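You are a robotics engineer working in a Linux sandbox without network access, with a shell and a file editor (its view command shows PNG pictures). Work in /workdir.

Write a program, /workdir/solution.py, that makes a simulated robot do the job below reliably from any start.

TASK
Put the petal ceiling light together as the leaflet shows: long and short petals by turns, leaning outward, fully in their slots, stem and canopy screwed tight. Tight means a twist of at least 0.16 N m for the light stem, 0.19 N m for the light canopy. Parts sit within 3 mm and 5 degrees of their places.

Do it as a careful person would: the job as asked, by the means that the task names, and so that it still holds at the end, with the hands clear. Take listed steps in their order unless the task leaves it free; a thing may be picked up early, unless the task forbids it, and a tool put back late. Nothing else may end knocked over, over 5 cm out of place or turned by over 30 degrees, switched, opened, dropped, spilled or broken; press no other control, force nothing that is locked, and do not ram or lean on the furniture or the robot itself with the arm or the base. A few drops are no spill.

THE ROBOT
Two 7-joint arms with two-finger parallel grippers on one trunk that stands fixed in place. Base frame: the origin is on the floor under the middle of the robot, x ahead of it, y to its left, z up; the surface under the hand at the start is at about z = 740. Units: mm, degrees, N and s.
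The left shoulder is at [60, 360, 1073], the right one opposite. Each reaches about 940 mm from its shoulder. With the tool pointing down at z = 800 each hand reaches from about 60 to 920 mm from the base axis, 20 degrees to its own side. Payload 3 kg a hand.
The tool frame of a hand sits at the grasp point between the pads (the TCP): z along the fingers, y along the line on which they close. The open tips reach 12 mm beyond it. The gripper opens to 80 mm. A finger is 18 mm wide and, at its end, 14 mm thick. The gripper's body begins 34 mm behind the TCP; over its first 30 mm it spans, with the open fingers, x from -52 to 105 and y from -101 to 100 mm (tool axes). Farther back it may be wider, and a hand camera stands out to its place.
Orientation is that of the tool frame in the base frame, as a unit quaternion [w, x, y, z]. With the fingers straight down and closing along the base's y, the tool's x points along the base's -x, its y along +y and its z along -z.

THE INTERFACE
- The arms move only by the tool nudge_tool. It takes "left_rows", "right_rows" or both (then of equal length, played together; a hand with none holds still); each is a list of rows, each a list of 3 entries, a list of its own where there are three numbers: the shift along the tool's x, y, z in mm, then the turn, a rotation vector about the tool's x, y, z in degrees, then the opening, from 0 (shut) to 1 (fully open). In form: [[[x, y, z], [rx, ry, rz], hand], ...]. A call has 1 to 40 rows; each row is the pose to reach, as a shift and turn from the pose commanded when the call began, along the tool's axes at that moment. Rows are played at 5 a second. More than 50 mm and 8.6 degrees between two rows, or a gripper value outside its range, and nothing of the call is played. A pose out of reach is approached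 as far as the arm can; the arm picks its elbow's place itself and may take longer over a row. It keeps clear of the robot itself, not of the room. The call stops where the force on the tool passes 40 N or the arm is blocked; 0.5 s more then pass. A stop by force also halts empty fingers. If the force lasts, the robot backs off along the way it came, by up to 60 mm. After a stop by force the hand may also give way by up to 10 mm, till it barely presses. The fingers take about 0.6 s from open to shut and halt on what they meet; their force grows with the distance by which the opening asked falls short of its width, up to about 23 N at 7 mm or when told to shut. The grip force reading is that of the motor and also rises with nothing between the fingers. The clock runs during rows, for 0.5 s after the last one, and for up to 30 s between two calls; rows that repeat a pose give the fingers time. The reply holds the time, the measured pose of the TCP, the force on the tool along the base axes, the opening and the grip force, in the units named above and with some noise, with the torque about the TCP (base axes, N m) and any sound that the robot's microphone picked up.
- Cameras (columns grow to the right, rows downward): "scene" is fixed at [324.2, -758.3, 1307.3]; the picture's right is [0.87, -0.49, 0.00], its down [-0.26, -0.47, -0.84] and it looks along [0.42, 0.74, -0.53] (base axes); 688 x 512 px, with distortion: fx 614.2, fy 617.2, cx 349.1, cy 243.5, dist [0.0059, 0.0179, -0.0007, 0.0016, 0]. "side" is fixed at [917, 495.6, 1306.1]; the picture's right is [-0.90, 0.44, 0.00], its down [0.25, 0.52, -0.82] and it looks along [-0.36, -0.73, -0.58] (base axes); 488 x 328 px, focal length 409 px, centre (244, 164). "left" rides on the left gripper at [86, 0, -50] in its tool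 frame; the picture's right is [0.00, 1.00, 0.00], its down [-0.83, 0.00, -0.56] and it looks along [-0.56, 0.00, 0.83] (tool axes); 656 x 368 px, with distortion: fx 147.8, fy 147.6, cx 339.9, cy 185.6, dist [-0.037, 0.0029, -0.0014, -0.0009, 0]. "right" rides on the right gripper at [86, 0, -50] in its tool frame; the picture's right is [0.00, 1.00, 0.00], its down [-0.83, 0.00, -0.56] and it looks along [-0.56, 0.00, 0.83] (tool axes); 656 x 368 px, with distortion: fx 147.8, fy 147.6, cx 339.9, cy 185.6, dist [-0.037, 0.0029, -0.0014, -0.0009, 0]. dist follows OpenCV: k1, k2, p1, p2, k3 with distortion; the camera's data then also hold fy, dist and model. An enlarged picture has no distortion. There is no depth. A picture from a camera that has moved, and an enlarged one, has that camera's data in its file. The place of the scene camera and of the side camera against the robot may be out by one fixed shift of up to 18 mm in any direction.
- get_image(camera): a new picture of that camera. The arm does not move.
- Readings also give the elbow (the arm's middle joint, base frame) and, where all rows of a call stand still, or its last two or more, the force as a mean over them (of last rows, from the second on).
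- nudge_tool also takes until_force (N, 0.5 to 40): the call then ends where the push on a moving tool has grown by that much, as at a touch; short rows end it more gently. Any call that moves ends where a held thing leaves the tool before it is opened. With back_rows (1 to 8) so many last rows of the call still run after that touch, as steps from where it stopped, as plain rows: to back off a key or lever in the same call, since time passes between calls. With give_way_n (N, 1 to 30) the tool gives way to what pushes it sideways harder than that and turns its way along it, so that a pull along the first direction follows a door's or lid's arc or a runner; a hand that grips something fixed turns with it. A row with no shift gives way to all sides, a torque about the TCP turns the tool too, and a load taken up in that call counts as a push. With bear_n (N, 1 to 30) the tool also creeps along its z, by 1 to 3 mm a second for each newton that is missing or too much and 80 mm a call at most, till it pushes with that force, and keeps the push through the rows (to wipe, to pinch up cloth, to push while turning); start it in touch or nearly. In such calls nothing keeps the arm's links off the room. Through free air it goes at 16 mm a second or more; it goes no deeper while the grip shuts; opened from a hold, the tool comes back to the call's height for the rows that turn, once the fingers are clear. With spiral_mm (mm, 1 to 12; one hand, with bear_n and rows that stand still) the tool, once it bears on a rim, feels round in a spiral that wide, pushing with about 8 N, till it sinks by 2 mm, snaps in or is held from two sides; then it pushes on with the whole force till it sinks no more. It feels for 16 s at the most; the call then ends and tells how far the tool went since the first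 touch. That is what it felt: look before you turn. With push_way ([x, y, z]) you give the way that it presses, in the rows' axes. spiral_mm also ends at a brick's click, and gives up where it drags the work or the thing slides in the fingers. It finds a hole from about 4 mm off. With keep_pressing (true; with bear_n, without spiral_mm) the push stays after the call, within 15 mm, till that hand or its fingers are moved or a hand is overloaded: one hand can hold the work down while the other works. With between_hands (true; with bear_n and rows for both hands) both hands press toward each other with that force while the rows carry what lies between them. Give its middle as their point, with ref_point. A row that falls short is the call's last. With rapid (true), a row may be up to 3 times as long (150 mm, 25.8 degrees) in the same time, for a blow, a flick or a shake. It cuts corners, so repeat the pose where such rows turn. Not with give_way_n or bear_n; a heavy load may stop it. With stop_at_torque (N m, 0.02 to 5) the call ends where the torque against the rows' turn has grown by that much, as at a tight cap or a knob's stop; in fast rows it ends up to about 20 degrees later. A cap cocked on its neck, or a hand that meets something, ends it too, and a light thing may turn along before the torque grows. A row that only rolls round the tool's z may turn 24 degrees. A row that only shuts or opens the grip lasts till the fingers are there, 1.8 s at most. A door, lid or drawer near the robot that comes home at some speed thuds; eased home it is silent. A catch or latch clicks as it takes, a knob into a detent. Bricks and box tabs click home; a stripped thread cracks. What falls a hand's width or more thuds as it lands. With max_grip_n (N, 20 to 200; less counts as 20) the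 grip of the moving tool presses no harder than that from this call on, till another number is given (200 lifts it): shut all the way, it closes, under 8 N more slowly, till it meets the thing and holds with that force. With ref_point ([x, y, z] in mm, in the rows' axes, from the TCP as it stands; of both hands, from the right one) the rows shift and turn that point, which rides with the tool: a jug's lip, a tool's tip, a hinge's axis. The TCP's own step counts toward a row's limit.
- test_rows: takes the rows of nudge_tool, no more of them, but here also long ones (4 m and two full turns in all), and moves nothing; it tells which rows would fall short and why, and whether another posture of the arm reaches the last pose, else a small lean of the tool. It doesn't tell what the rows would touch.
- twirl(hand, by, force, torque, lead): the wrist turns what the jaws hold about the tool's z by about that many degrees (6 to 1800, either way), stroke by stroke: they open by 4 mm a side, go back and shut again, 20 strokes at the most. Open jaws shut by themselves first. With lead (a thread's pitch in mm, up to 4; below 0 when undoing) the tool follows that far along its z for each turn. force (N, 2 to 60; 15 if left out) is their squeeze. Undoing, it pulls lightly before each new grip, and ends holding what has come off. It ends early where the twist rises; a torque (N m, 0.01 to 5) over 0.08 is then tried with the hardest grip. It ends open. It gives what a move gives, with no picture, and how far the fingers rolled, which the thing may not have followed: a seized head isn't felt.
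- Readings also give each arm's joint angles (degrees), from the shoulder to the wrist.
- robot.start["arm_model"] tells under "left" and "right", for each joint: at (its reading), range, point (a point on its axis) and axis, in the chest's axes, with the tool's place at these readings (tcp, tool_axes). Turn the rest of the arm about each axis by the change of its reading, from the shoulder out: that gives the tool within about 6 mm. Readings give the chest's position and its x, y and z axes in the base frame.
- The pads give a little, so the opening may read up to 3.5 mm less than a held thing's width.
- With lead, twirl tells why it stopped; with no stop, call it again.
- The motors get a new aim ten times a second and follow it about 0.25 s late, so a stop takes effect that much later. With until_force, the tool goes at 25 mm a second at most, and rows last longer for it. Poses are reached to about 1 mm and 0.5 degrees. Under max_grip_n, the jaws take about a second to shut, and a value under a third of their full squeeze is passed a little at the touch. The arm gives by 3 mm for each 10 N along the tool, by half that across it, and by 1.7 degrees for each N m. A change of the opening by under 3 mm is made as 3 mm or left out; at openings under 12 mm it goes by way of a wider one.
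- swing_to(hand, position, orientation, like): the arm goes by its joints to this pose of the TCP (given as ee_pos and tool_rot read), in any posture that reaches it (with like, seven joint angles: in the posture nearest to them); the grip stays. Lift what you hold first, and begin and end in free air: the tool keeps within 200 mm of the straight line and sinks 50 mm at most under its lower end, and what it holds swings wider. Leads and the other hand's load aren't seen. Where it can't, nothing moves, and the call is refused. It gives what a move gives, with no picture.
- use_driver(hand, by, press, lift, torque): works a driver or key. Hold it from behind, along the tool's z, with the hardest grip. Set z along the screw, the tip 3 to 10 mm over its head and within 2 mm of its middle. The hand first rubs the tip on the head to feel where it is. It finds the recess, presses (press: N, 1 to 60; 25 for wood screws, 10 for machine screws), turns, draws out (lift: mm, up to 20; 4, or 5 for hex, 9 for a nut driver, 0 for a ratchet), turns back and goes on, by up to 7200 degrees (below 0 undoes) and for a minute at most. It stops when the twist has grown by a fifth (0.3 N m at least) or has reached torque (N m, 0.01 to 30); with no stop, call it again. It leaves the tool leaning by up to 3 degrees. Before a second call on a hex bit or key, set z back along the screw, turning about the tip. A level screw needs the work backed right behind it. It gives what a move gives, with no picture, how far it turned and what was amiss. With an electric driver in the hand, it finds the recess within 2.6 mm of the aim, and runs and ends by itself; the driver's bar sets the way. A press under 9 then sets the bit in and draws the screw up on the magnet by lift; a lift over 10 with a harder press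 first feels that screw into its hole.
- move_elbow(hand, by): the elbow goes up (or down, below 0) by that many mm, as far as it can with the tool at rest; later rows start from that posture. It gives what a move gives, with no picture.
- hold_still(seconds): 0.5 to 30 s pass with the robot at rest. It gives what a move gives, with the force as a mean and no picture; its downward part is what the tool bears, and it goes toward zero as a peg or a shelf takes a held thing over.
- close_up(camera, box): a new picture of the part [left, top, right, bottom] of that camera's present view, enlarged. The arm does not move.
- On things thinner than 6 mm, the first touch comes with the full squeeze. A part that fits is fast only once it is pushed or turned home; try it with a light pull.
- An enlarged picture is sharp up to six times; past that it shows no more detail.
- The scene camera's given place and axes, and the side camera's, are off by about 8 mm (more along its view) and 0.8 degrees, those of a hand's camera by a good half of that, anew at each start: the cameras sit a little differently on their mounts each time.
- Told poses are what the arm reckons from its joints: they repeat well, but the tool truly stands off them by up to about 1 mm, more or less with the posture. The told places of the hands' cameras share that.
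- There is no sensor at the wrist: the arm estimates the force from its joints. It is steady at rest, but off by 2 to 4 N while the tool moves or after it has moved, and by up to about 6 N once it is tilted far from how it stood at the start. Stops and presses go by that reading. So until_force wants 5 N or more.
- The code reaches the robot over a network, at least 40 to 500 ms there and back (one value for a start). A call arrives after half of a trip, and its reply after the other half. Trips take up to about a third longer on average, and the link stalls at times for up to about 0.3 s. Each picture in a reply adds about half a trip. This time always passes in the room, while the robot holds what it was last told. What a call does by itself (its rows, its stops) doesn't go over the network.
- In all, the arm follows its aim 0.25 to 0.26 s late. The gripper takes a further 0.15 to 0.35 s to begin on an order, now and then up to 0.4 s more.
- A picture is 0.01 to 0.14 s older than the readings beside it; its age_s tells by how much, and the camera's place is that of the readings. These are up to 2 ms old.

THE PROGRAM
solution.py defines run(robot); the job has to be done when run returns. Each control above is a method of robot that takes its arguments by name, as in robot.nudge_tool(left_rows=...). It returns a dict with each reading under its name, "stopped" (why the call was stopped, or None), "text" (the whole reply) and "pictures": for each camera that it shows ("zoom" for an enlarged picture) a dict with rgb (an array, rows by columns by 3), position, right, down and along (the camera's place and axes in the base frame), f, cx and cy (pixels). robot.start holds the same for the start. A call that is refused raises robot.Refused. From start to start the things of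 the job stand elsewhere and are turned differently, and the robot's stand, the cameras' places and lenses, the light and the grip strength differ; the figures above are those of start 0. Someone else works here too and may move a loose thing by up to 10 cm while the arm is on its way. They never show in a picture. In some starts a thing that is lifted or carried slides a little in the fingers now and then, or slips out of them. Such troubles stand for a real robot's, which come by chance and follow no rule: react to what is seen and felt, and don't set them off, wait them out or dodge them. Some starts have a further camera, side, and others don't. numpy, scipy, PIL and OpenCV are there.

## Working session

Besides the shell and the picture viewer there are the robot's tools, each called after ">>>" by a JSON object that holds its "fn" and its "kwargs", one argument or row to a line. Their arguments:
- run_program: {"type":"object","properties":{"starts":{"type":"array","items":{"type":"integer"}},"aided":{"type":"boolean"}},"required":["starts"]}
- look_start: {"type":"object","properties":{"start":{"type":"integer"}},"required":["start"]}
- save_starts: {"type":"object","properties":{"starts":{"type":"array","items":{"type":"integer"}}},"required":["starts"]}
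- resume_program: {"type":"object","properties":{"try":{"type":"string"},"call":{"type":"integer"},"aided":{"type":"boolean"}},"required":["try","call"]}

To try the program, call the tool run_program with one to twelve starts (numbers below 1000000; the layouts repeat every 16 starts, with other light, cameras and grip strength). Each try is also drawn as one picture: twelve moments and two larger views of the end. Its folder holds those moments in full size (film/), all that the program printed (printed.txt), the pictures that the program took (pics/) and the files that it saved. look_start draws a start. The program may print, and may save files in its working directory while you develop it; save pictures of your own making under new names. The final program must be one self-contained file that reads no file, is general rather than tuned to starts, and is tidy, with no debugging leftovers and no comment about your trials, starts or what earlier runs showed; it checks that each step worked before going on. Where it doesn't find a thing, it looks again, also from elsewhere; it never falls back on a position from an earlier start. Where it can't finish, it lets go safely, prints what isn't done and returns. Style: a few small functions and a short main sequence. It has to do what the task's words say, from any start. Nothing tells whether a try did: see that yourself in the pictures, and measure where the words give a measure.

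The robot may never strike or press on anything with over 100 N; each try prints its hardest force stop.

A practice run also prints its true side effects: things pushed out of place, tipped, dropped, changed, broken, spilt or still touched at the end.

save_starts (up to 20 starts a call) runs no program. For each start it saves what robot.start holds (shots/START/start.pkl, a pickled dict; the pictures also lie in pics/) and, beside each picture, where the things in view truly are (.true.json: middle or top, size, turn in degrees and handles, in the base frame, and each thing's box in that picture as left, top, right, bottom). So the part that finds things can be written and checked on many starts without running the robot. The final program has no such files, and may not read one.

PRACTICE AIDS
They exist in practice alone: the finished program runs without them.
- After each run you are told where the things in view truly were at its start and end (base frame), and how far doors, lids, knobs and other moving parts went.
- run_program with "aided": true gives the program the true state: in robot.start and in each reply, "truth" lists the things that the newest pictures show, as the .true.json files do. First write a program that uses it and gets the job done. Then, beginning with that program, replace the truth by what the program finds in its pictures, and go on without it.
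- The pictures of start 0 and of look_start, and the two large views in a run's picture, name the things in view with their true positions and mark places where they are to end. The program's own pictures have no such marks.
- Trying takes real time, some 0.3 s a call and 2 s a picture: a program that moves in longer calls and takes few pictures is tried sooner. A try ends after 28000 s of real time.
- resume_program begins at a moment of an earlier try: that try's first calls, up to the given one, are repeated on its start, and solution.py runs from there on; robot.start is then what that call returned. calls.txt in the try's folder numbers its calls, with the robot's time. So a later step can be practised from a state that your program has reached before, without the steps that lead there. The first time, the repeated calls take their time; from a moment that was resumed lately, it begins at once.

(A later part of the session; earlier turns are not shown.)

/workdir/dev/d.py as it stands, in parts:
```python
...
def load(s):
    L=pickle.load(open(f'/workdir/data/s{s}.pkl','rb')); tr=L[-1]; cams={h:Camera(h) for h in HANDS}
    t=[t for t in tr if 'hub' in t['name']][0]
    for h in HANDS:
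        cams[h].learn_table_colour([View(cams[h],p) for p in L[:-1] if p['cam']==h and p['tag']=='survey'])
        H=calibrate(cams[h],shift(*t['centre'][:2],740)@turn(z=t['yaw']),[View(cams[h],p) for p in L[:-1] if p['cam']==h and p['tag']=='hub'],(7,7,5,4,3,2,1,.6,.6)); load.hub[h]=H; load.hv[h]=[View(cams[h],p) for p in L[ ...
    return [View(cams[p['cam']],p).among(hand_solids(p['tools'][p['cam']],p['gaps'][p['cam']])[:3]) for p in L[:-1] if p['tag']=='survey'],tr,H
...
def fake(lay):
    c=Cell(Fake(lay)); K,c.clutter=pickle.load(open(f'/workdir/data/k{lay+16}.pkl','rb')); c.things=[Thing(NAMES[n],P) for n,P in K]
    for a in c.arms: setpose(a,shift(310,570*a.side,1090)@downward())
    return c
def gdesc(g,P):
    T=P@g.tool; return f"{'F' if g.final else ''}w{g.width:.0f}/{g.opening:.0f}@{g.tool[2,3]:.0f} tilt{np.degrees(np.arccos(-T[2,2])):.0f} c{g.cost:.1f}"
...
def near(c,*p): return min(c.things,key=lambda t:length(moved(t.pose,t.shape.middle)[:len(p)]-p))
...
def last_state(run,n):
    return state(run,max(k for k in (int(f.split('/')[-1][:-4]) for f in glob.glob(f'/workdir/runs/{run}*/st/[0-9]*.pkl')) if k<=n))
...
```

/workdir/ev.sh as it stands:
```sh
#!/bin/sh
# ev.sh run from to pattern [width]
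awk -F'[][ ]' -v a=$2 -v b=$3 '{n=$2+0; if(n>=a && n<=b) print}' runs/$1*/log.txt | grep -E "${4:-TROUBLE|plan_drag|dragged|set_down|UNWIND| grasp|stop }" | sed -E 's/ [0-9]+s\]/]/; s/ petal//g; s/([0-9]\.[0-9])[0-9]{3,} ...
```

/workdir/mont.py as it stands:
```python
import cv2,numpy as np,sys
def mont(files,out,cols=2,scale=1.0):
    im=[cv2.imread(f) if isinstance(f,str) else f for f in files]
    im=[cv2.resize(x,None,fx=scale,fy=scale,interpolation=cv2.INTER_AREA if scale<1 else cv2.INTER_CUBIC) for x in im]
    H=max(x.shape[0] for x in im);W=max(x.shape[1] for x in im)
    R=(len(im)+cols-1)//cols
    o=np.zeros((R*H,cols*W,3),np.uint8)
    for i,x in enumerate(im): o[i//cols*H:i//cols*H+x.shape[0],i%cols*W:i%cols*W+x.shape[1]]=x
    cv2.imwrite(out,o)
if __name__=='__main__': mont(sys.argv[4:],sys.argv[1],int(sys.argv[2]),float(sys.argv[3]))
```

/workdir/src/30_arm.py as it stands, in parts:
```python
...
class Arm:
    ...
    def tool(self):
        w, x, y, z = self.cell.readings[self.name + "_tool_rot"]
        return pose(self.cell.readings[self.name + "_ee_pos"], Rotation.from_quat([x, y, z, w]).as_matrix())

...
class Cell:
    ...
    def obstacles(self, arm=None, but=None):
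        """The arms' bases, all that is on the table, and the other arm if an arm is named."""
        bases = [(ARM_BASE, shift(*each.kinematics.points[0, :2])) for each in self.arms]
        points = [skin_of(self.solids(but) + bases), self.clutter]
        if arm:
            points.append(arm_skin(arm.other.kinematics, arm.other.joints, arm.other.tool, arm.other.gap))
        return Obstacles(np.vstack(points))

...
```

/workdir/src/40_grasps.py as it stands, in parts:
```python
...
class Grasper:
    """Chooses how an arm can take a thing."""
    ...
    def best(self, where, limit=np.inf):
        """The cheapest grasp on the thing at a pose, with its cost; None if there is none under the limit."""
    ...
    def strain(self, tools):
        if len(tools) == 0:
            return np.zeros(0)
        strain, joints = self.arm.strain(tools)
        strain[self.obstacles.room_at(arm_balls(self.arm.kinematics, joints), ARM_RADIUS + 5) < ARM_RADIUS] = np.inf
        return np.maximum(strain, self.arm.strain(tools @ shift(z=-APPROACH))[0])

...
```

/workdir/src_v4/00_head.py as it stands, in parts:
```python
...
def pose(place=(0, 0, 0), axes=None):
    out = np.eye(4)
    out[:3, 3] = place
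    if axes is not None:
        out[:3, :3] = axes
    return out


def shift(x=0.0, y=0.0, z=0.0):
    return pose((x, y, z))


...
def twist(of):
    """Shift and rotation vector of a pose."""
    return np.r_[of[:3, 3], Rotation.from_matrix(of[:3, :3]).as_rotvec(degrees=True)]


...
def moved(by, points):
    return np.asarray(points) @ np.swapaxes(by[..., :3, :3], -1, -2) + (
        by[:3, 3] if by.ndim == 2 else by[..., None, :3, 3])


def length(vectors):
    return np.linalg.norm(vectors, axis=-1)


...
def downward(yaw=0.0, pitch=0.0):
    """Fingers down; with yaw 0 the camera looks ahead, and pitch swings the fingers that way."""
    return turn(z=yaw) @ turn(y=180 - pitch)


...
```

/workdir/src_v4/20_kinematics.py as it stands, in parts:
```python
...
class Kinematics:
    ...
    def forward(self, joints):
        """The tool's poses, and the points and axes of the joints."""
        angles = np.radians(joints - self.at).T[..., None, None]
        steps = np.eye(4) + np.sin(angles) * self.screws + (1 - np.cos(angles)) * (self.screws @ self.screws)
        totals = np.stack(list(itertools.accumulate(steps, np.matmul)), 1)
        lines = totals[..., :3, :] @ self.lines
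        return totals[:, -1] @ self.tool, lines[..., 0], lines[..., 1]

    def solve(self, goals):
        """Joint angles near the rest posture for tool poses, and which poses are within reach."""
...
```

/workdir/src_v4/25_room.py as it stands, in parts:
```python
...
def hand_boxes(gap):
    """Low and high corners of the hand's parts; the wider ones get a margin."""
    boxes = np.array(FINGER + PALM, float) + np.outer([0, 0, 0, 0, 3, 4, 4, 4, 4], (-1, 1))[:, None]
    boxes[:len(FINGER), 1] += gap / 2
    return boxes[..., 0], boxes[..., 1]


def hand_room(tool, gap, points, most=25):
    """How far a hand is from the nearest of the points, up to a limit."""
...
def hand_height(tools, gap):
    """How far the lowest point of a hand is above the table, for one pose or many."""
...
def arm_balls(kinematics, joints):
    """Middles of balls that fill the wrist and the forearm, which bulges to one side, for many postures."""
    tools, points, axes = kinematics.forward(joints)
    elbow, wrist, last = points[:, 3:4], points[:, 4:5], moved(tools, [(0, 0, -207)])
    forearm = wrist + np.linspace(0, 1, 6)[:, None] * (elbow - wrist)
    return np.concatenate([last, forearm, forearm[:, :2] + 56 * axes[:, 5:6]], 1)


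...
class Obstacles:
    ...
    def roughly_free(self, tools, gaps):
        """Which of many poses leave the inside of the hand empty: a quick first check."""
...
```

```bash
cd /workdir/dev; cat > t.py <<'EOF'
from d import *
def parts_room(tool,gap,points):
    low,high=hand_boxes(gap); x,y,z=tool[:3,:3].T@points.T-(tool[:3,3]@tool[:3,:3])[:,None]; local=np.array([x,abs(y),z])
    return np.maximum(low[...,None]-local,local-high[...,None]).max(1).min(1)
for run,n,xy in(('030_start135',307,(865,274)),):
    c=last_state(run,n); th=near(c,*xy); arm=c.arms[1]; G=Grasper(c,arm,th); pts=G.obstacles.near(th.pose[:3,3],400); print(twist(th.pose),moved(th.pose,th.shape.middle))
    b=G.best(th.pose); print(b[0],b[1] and gdesc(b[1],th.pose))
    tools=th.pose@G.tools; ok=(tools[:,2,2]<-.35)&(hand_height(tools,G.openings)>0.8); idx=ok.nonzero()[0]
    st,j=arm.strain(tools[idx]); print(run,n,len(idx),np.isfinite(st).sum())
    R=[]
    for k,s in zip(idx,st):
        if np.isfinite(s): r=parts_room(tools[k],G.openings[k],pts); R.append((r.min(),k,s,r))
    R.sort(key=lambda x:-x[0])
    for m,k,s,r in R[:24]:
      if G.openings[k]-G.grasps[k].width>10 or 1: print(gdesc(G.grasps[k],th.pose),round(m),tools[k][:3,3].round(),tools[k][:3,2],tools[k][:2,0],G.strain(tools[k:k+1]),len(G.obstacles.roughly_free(tools[k:k+1],G.openings[k:k+1])),[round(hand_room(tools[k]@shift(z=-b),G.openings[k],pts),1) for b in(0,15,30,60)],[round(hand_room(tools[k]@shift(z=-b),G.openings[k],moved(th.pose,th.shape.skin)),1) for b in(0,15)])
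for r in sorted(glob.glob('/workdir/runs/02[3-9]_start*')):
    s=int(r.split('start')[1])
    if s%16==7: print(r)
EOF
python3 t.py; cd ..;  ./ev.sh 027_start71 300 520 | cut -c1-150
```

```text
[ 849.66  237.05  742.25 -111.03  -80.92  -72.13] [864.54 273.85 747.3 ]
9.318582254037947 w36/48@26 tilt9 c2.5
030_start135 307 2560 645
w36/48@28 tilt9 c1.9 4 [864. 278. 761.] [ 0.15 -0.07 -0.99] [-0.2  -0.98] [inf] 1 [np.float64(3.8), np.float64(4.6), np.float64(7.0), np.float64(11.8)] [np.float64(2.1), np.float64(8.1)]
w36/43@28 tilt9 c2.2 4 [864. 278. 761.] [ 0.15 -0.07 -0.99] [-0.2  -0.98] [inf] 1 [np.float64(3.8), np.float64(4.6), np.float64(7.0), np.float64(11.8)] [np.float64(0.4), np.float64(7.9)]
w36/40@28 tilt9 c2.4 4 [864. 278. 761.] [ 0.15 -0.07 -0.99] [-0.2  -0.98] [inf] 1 [np.float64(3.8), np.float64(4.6), np.float64(7.0), np.float64(11.8)] [np.float64(-0.3), np.float64(7.8)]
w36/48@26 tilt9 c2.5 4 [863. 279. 764.] [ 0.15 -0.07 -0.99] [-0.2  -0.98] [1.49] 1 [np.float64(3.8), np.float64(4.8), np.float64(7.0), np.float64(11.8)] [np.float64(2.5), np.float64(10.8)]
w36/43@26 tilt9 c2.8 4 [863. 279. 764.] [ 0.15 -0.07 -0.99] [-0.2  -0.98] [1.49] 1 [np.float64(3.8), np.float64(4.8), np.float64(7.0), np.float64(11.8)] [np.float64(0.4), np.float64(10.6)]
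w36/40@26 tilt9 c3.0 4 [863. 279. 764.] [ 0.15 -0.07 -0.99] [-0.2  -0.98] [1.49] 1 [np.float64(3.8), np.float64(4.8), np.float64(7.0), np.float64(11.8)] [np.float64(-0.3), np.float64(10.5)]
w36/40@29 tilt9 c2.4 4 [864. 278. 759.] [ 0.15 -0.07 -0.99] [-0.2  -0.98] [inf] 1 [np.float64(3.6), np.float64(4.3), np.float64(6.6), np.float64(11.8)] [np.float64(-0.3), np.float64(5.1)]
w39/43@44 tilt17 c3.4 1 [871. 297. 763.] [ 0.24  0.17 -0.95] [-0.06  0.98] [1.35] 1 [np.float64(1.1), np.float64(9.6), np.float64(9.6), np.float64(18.2)] [np.float64(-0.8), np.float64(4.5)]
w39/46@38 tilt17 c3.4 1 [869. 290. 763.] [ 0.24  0.17 -0.95] [-0.06  0.98] [1.26] 1 [np.float64(1.1), np.float64(4.2), np.float64(8.4), np.float64(12.9)] [np.float64(0.8), np.float64(6.0)]
w39/43@38 tilt17 c3.6 1 [869. 290. 763.] [ 0.24  0.17 -0.95] [-0.06  0.98] [1.26] 1 [np.float64(1.1), np.float64(4.2), np.float64(8.7), np.float64(12.9)] [np.float64(-0.2), np.float64(6.0)]
w37/49@33 tilt9 c3.3 0 [866. 285. 764.] [ 0.15 -0.07 -0.99] [-0.01  1.  ] [inf] 1 [np.float64(0.2), np.float64(5.5), np.float64(9.7), np.float64(9.7)] [np.float64(-0.0), np.float64(10.5)]
w37/44@33 tilt9 c3.6 0 [866. 285. 764.] [ 0.15 -0.07 -0.99] [-0.01  1.  ] [inf] 1 [np.float64(0.2), np.float64(5.6), np.float64(9.7), np.float64(9.7)] [np.float64(-1.6), np.float64(10.2)]
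w37/41@33 tilt9 c3.8 0 [866. 285. 764.] [ 0.15 -0.07 -0.99] [-0.01  1.  ] [inf] 1 [np.float64(0.2), np.float64(5.6), np.float64(9.7), np.float64(9.7)] [np.float64(-3.1), np.float64(10.0)]
w37/49@33 tilt9 c3.3 0 [866. 285. 764.] [ 0.15 -0.07 -0.99] [ 0.01 -1.  ] [inf] 1 [np.float64(0.1), np.float64(4.0), np.float64(9.7), np.float64(9.7)] [np.float64(-0.0), np.float64(10.5)]
w37/44@33 tilt9 c3.6 0 [866. 285. 764.] [ 0.15 -0.07 -0.99] [ 0.01 -1.  ] [inf] 1 [np.float64(0.1), np.float64(4.0), np.float64(9.7), np.float64(9.7)] [np.float64(-1.6), np.float64(10.2)]
w37/41@33 tilt9 c3.8 0 [866. 285. 764.] [ 0.15 -0.07 -0.99] [ 0.01 -1.  ] [inf] 1 [np.float64(0.1), np.float64(4.0), np.float64(9.7), np.float64(9.7)] [np.float64(-3.1), np.float64(10.0)]
w37/49@34 tilt9 c2.7 0 [867. 285. 761.] [ 0.15 -0.07 -0.99] [ 0.01 -1.  ] [inf] 1 [np.float64(-0.1), np.float64(4.0), np.float64(9.7), np.float64(9.7)] [np.float64(-0.0), np.float64(7.8)]
w37/44@34 tilt9 c3.0 0 [867. 285. 761.] [ 0.15 -0.07 -0.99] [ 0.01 -1.  ] [inf] 1 [np.float64(-0.1), np.float64(4.0), np.float64(9.7), np.float64(9.7)] [np.float64(-1.6), np.float64(7.5)]
w37/41@34 tilt9 c3.2 0 [867. 285. 761.] [ 0.15 -0.07 -0.99] [ 0.01 -1.  ] [inf] 1 [np.float64(-0.1), np.float64(4.0), np.float64(9.7), np.float64(9.7)] [np.float64(-3.0), np.float64(7.4)]
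w39/51@44 tilt17 c1.9 0 [871. 297. 763.] [ 0.24  0.17 -0.95] [0.15 0.97] [1.35] 1 [np.float64(-0.1), np.float64(1.3), np.float64(1.3), np.float64(1.3)] [np.float64(4.7), np.float64(5.6)]
w39/46@44 tilt17 c2.2 0 [871. 297. 763.] [ 0.24  0.17 -0.95] [0.15 0.97] [1.35] 1 [np.float64(-0.1), np.float64(1.3), np.float64(1.3), np.float64(1.3)] [np.float64(2.5), np.float64(5.6)]
w39/43@44 tilt17 c2.4 0 [871. 297. 763.] [ 0.24  0.17 -0.95] [0.15 0.97] [1.35] 1 [np.float64(-0.1), np.float64(1.3), np.float64(1.3), np.float64(1.3)] [np.float64(1.2), np.float64(5.6)]
w37/49@31 tilt17 c3.3 0 [866. 283. 764.] [ 0.24  0.17 -0.95] [-0.06  0.98] [1.17] 1 [np.float64(-0.4), np.float64(1.5), np.float64(6.3), np.float64(7.8)] [np.float64(1.2), np.float64(8.0)]
w37/44@31 tilt17 c3.6 0 [866. 283. 764.] [ 0.24  0.17 -0.95] [-0.06  0.98] [1.17] 1 [np.float64(-0.4), np.float64(1.7), np.float64(6.3), np.float64(7.8)] [np.float64(0.4), np.float64(7.9)]
/workdir/runs/023_start55
/workdir/runs/027_start71
[308] grasp w36/48@28 tilt10 c1.9 8.9
[308] plan_drag left short[865 275 747] 8.9 [0.84, 0.18, -0.51] None
[378] plan_drag left short[723 302 748] inf [0.75, 0.48, -0.45] [-25.5 -25.5] open 0.0 at [687.3 335. 742. ] [-0.1 0.2 -1. ] swing 22.0
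[390] dragged [-7.9 -10.3 -0. ] [0. -0. 17.] s0.99 T[0.2 -0.5 0.1]
[396] plan_drag left short[715 292 748] inf [0.75, 0.48, -0.45] [-29. -7.8] open 0.0 at [773.1 297.8 742. ] [0.1 0.2 -1. ] swing -16.0
[409] dragged [-21.5 6.6 0.1] [-0. 0. -12.] s0.98 T[-0.4 -0.5 -0.3]
[415] plan_drag left short[694 298 748] inf [0.76, 0.48, -0.45] [-46.4 12.4] open 0.0 at [752.1 291.9 742. ] [0.1 0.1 -1. ] swing -0.0
[430] dragged [-34.3 3. 0.9] [-0. 0. 4.] s0.98 T[-0.4 -0.4 -0.4]
[436] plan_drag left short[660 301 748] inf [0.76, 0.48, -0.45] [-9. 15.6] open 0.0 at [621.3 309.7 747.2] [-0.1 -0. -1. ] swing 0.0
[451] dragged [-11.6 14.8 -1.4] [28. -9. -0.] s1.00 T[-0.9 -0.2 -0.6]
[457] grasp w13/25@-16 tilt0 c0.9 5.2
```

```bash
cd /workdir/dev; cat > t.py <<'EOF'
from d import *
for run,n,xy in(('030_start135',307,(865,274)),('030_start135',434,(869,274)),('030_start133',932,(882,159)),('030_start133',957,(856,182)),('030_start141',0,(861,175)),('030_start140',427,(846,314))):
    if n==0: n=min(int(f.split('/')[-1][:-4]) for f in glob.glob(f'/workdir/runs/{run}/st/[0-9]*.pkl'))
    c=last_state(run,n); th=near(c,*xy); arm=c.arms[1]; G=Grasper(c,arm,th); pts=G.obstacles.near(th.pose[:3,3],400)
    tools=th.pose@G.tools; ok=(tools[:,2,2]<-.35)&(hand_height(tools,G.openings)>0.8); idx=ok.nonzero()[0]
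    rooms=np.array([hand_room(tools[k],G.openings[k],pts) for k in idx]); idx=idx[rooms>1]; 
    if not len(idx): print(run,n,'none'); continue
    st,j=arm.strain(tools[idx]); print(run,n,'hand fits',len(idx),'reach',np.isfinite(st).sum())
    B=arm_balls(arm.kinematics,j); r=G.obstacles.tree.query(B)[0]-72
    f=np.isfinite(st); print('   blocked per ball',(r[f]<0).sum(0),'all ok',(r[f].min(1)>0).sum(), 'median',np.median(r[f],0).round() if f.any() else '')
    if (~f).any():
        T=arm.kinematics.forward(j[~f])[0]; e=length(T[:,:3,3]-tools[idx][~f][:,:3,3]); print('   unreached: err',np.percentile(e,[10,50,90]).round(1),'j',j[~f][np.argsort(e)[len(e)//2]].round())
print(arm.kinematics.low,arm.kinematics.high, c.readings['arm_model']['left']['range'])
EOF
python3 t.py; ./../ev.sh 030_start141 0 0; cd ..; ./ev.sh 030_start141 380 470 | cut -c1-150
```

```text
030_start135 307 hand fits 13 reach 10
   blocked per ball [0 0 0 0 0 0 0 4 0] all ok 6 median [ 61.  38.  73. 133. 203. 225. 152.   0.  47.]
   unreached: err [128.2 128.2 128.2] j [ 6. 77.  1. 51. -1. 66. 85.]
030_start135 434 hand fits 3 reach 0
   blocked per ball [0 0 0 0 0 0 0 0 0] all ok 0 median 
   unreached: err [3.7 3.7 3.7] j [ 3. 72.  3. 51.  2. 48. 76.]
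030_start133 932 hand fits 6 reach 0
   blocked per ball [0 0 0 0 0 0 0 0 0] all ok 0 median 
   unreached: err [106.4 107.7 109. ] j [ 5. 75. 12. 51.  7. 63. 76.]
030_start133 957 hand fits 138 reach 30
   blocked per ball [0 0 0 0 0 0 0 0 0] all ok 30 median [ 72.  42.  80. 142. 207. 223. 154.  18.  63.]
   unreached: err [ 93.  120.4 133.3] j [ 16.  75.  -6.  51.  -8.  75. -64.]
030_start141 75 hand fits 9 reach 0
   blocked per ball [0 0 0 0 0 0 0 0 0] all ok 0 median 
   unreached: err [107.6 108.7 109.9] j [ 13.  74.   1.  51.  -2.  69. -88.]
030_start140 427 hand fits 71 reach 67
   blocked per ball [0 0 0 0 0 0 0 0 0] all ok 67 median [ 60.  49.  99. 159. 200. 219. 149.  30.  82.]
   unreached: err [143.6 144.2 144.9] j [   3.   77.   -0.   51.   -1.   84. -180.]
[-154.  -89. -154.   51. -154.  -25. -203.] [154.  89. 154. 166. 154. 171. 113.] [[-164.0, 164.0], [-99.0, 99.0], [-164.0, 164.0], [6.0, 174.0], [-164.0, 164.0], [-33.0, 179.0], [-209.0, 119.0]]
[395] plan_drag left short[861 176 746] inf [0.86, 0.0, -0.5] [-40. 0.] open 80.0 at [870. 145.9 742. ] [0.6 -0.1 -0.8] swing -23.0
[410] dragged [-10.7 5.7 0.2] [0. -0. -13.] s0.87 T[-0.3 -0.3 -0.3]
[415] plan_drag left short[850 181 746] inf [0.87, 0.0, -0.5] [-16. 0.] open 0.0 at [831. 132.7 742. ] [0.3 0.1 -0.9] swing -9.0
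[431] dragged [-7.8 -2. 0.7] [0. 0. -7.] s0.96 T[0.4 -0.4 -1.1]
[438] grasp w13/25@-16 tilt0 c2.9 9.9
[438] plan_drag left short[843 179 746] 9.9 [0.87, 0.0, -0.5] None
[448] TROUBLE Trouble the short slipped from between the fingers
[453] grasp w13/21@-18 tilt15 c2.2 11.1
[453] plan_drag left short[840 189 747] 11.1 [0.87, 0.0, -0.5] Noneawk: fatal: cannot open file `runs/030_start141*/log.txt' for reading: No such file or directory
```

```bash
cd /workdir/dev; cat > t.py <<'EOF'
from d import *
for r in sorted(glob.glob('/workdir/runs/02[79]_start*')+glob.glob('/workdir/runs/030*'),key=lambda r:int(r.split('start')[1])%16):
    F=sorted(glob.glob(r+'/st/[0-9]*.pkl'),key=lambda f:int(f.split('/')[-1][:-4]))
    S=pickle.load(open(F[0],'rb')); L=sorted([twist(P) for n,P,s in S['things'] if n=='leaflet'],key=lambda t:t[1])
    print(int(r.split('start')[1])%16,r[-12:],*[t[[0,1,2,5]].round(1) for t in L])
c=fake(0); a=c.arms[1]
for z in(800,750):
  for r in range(880,980,2):
    if not a.kinematics.solve(shift(r*np.cos(.349),r*np.sin(.349),z)@downward())[1][0]: print(z,r); break
EOF
python3 t.py
```

```text
0 029_start112 [ 844.9 -186.4  744.3   -0.1] [849.6 364.9 736.1   0.1]
1 /027_start65 [893.3 -74.5 746.    0.3] [892.8 444.8 745.8   0. ]
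1 030_start129 [898.5 -82.5 737.2  -0.1] [893.  443.8 745.4  -0. ]
2 029_start114 [ 891.6 -175.8  747.5    0. ] [893.4 354.9 744.9   0. ]
3 /027_start67 [899.2 -31.6 737.1   0. ] [892.6 494.  745.9   0. ]
3 030_start131 [897.8 -29.8 739.6   0.1] [892.9 494.2 746.1   0. ]
4 029_start116 [ 853.1 -186.   744.8    0.1] [843.2 344.  744.6   0.2]
5 /027_start69 [843.4 -75.4 746.8   0. ] [849.  452.4 737.6   0. ]
5 030_start133 [841.6 -75.4 747.8  -0.1] [848.5 462.7 737.4   0. ]
6 /027_start70 [850.6 -63.5 746.4   0.3] [843.6 444.1 745.2  -0.1]
6 030_start134 [851.5 -63.1 748.1   0.2] [843.8 445.3 745.5  -0. ]
7 /027_start71 [849.4  13.9 739.3   0.2] [844.  545.7 745.5   0.1]
7 030_start135 [844.3  16.9 745.9   0.1] [844.3 544.4 746.3  -0.1]
8 029_start120 [848.5 -31.9 737.2   0.4] [841.5 494.7 745.9   0. ]
9 029_start121 [843.7  25.1 744.9   0. ] [844.  545.  744.2   0.1]
10 029_start122 [906.  -35.2 736.2  -0.1] [897.8 512.7 738.2   0.2]
11 029_start123 [843.7 -24.6 746.2   0.1] [844.6 495.9 746.   -0.1]
12 /027_start76 [842.3  13.8 746.2   0.3] [843.1 544.6 743.2   0.1]
12 030_start140 [848.   14.4 737.5   0. ] [843.5 544.8 744.6   0. ]
13 /027_start77 [ 899.5 -134.2  737.4   -0. ] [894.2 393.9 744.6   0.2]
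13 030_start141 [ 899.  -134.   735.9    0. ] [893.3 395.4 745.5  -0. ]
14 /027_start78 [895.2 115.1 745.   -0.1] [893.4 595.2 745.9  -0. ]
14 030_start142 [895.4 116.2 744.3   0.1] [900.2 607.4 735.2   0.1]
15 029_start127 [844.  -35.7 744.6  -0.1] [847.7 511.5 738.    0.1]
800 902
750 894
```

```bash
cd /workdir && wc -l src/*.py && cat mk.sh
```

```text
## context 4
Petal blade has V section (creased) - model refit. resume works (dev/resume.txt -> runs/N/st/<call>.pkl). ./lg.sh run from to [drop-pattern] shows log compactly. dev/ed.py sub/fn edit helpers. d.state(run,n), near(c,x,y).
Starts in one run_program call run in parallel; real time = .3/call + 2/picture + CPU.
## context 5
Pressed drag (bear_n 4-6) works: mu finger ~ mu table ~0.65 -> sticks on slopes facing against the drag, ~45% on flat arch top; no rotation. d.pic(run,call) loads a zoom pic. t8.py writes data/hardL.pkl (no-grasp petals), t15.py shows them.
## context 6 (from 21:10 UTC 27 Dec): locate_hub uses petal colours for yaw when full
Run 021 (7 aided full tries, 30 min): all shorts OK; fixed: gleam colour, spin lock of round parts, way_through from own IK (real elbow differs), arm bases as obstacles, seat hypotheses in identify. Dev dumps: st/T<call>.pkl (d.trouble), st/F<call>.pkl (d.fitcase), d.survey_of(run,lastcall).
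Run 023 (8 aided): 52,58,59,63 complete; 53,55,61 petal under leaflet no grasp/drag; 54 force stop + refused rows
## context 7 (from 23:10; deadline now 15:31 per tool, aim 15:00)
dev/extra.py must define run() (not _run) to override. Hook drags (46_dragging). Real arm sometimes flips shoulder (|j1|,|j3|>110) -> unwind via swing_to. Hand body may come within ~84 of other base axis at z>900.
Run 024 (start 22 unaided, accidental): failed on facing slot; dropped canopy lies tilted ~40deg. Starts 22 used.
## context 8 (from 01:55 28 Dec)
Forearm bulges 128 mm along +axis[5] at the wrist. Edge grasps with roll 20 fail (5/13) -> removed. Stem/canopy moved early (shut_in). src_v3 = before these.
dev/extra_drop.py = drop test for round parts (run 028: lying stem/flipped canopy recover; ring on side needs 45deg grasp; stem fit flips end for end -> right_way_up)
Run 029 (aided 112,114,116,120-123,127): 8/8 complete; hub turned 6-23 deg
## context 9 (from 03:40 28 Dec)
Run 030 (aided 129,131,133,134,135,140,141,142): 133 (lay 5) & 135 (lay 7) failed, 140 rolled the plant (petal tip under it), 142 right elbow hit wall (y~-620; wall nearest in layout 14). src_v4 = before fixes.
   106 src/00_head.py
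   164 src/05_shapes.py
   277 src/10_vision.py
   211 src/15_search.py
    46 src/20_kinematics.py
    90 src/25_room.py
   288 src/30_arm.py
   199 src/35_looking.py
   179 src/40_grasps.py
   171 src/45_handling.py
   162 src/46_dragging.py
    96 src/48_mounting.py
   208 src/50_main.py
  2197 total
#!/bin/sh
cd /workdir; cat src/*.py > solution.py; [ "$1" = final ] || cat dev/wrap.py >> solution.py; python3 -m py_compile solution.py && wc -l solution.py
```

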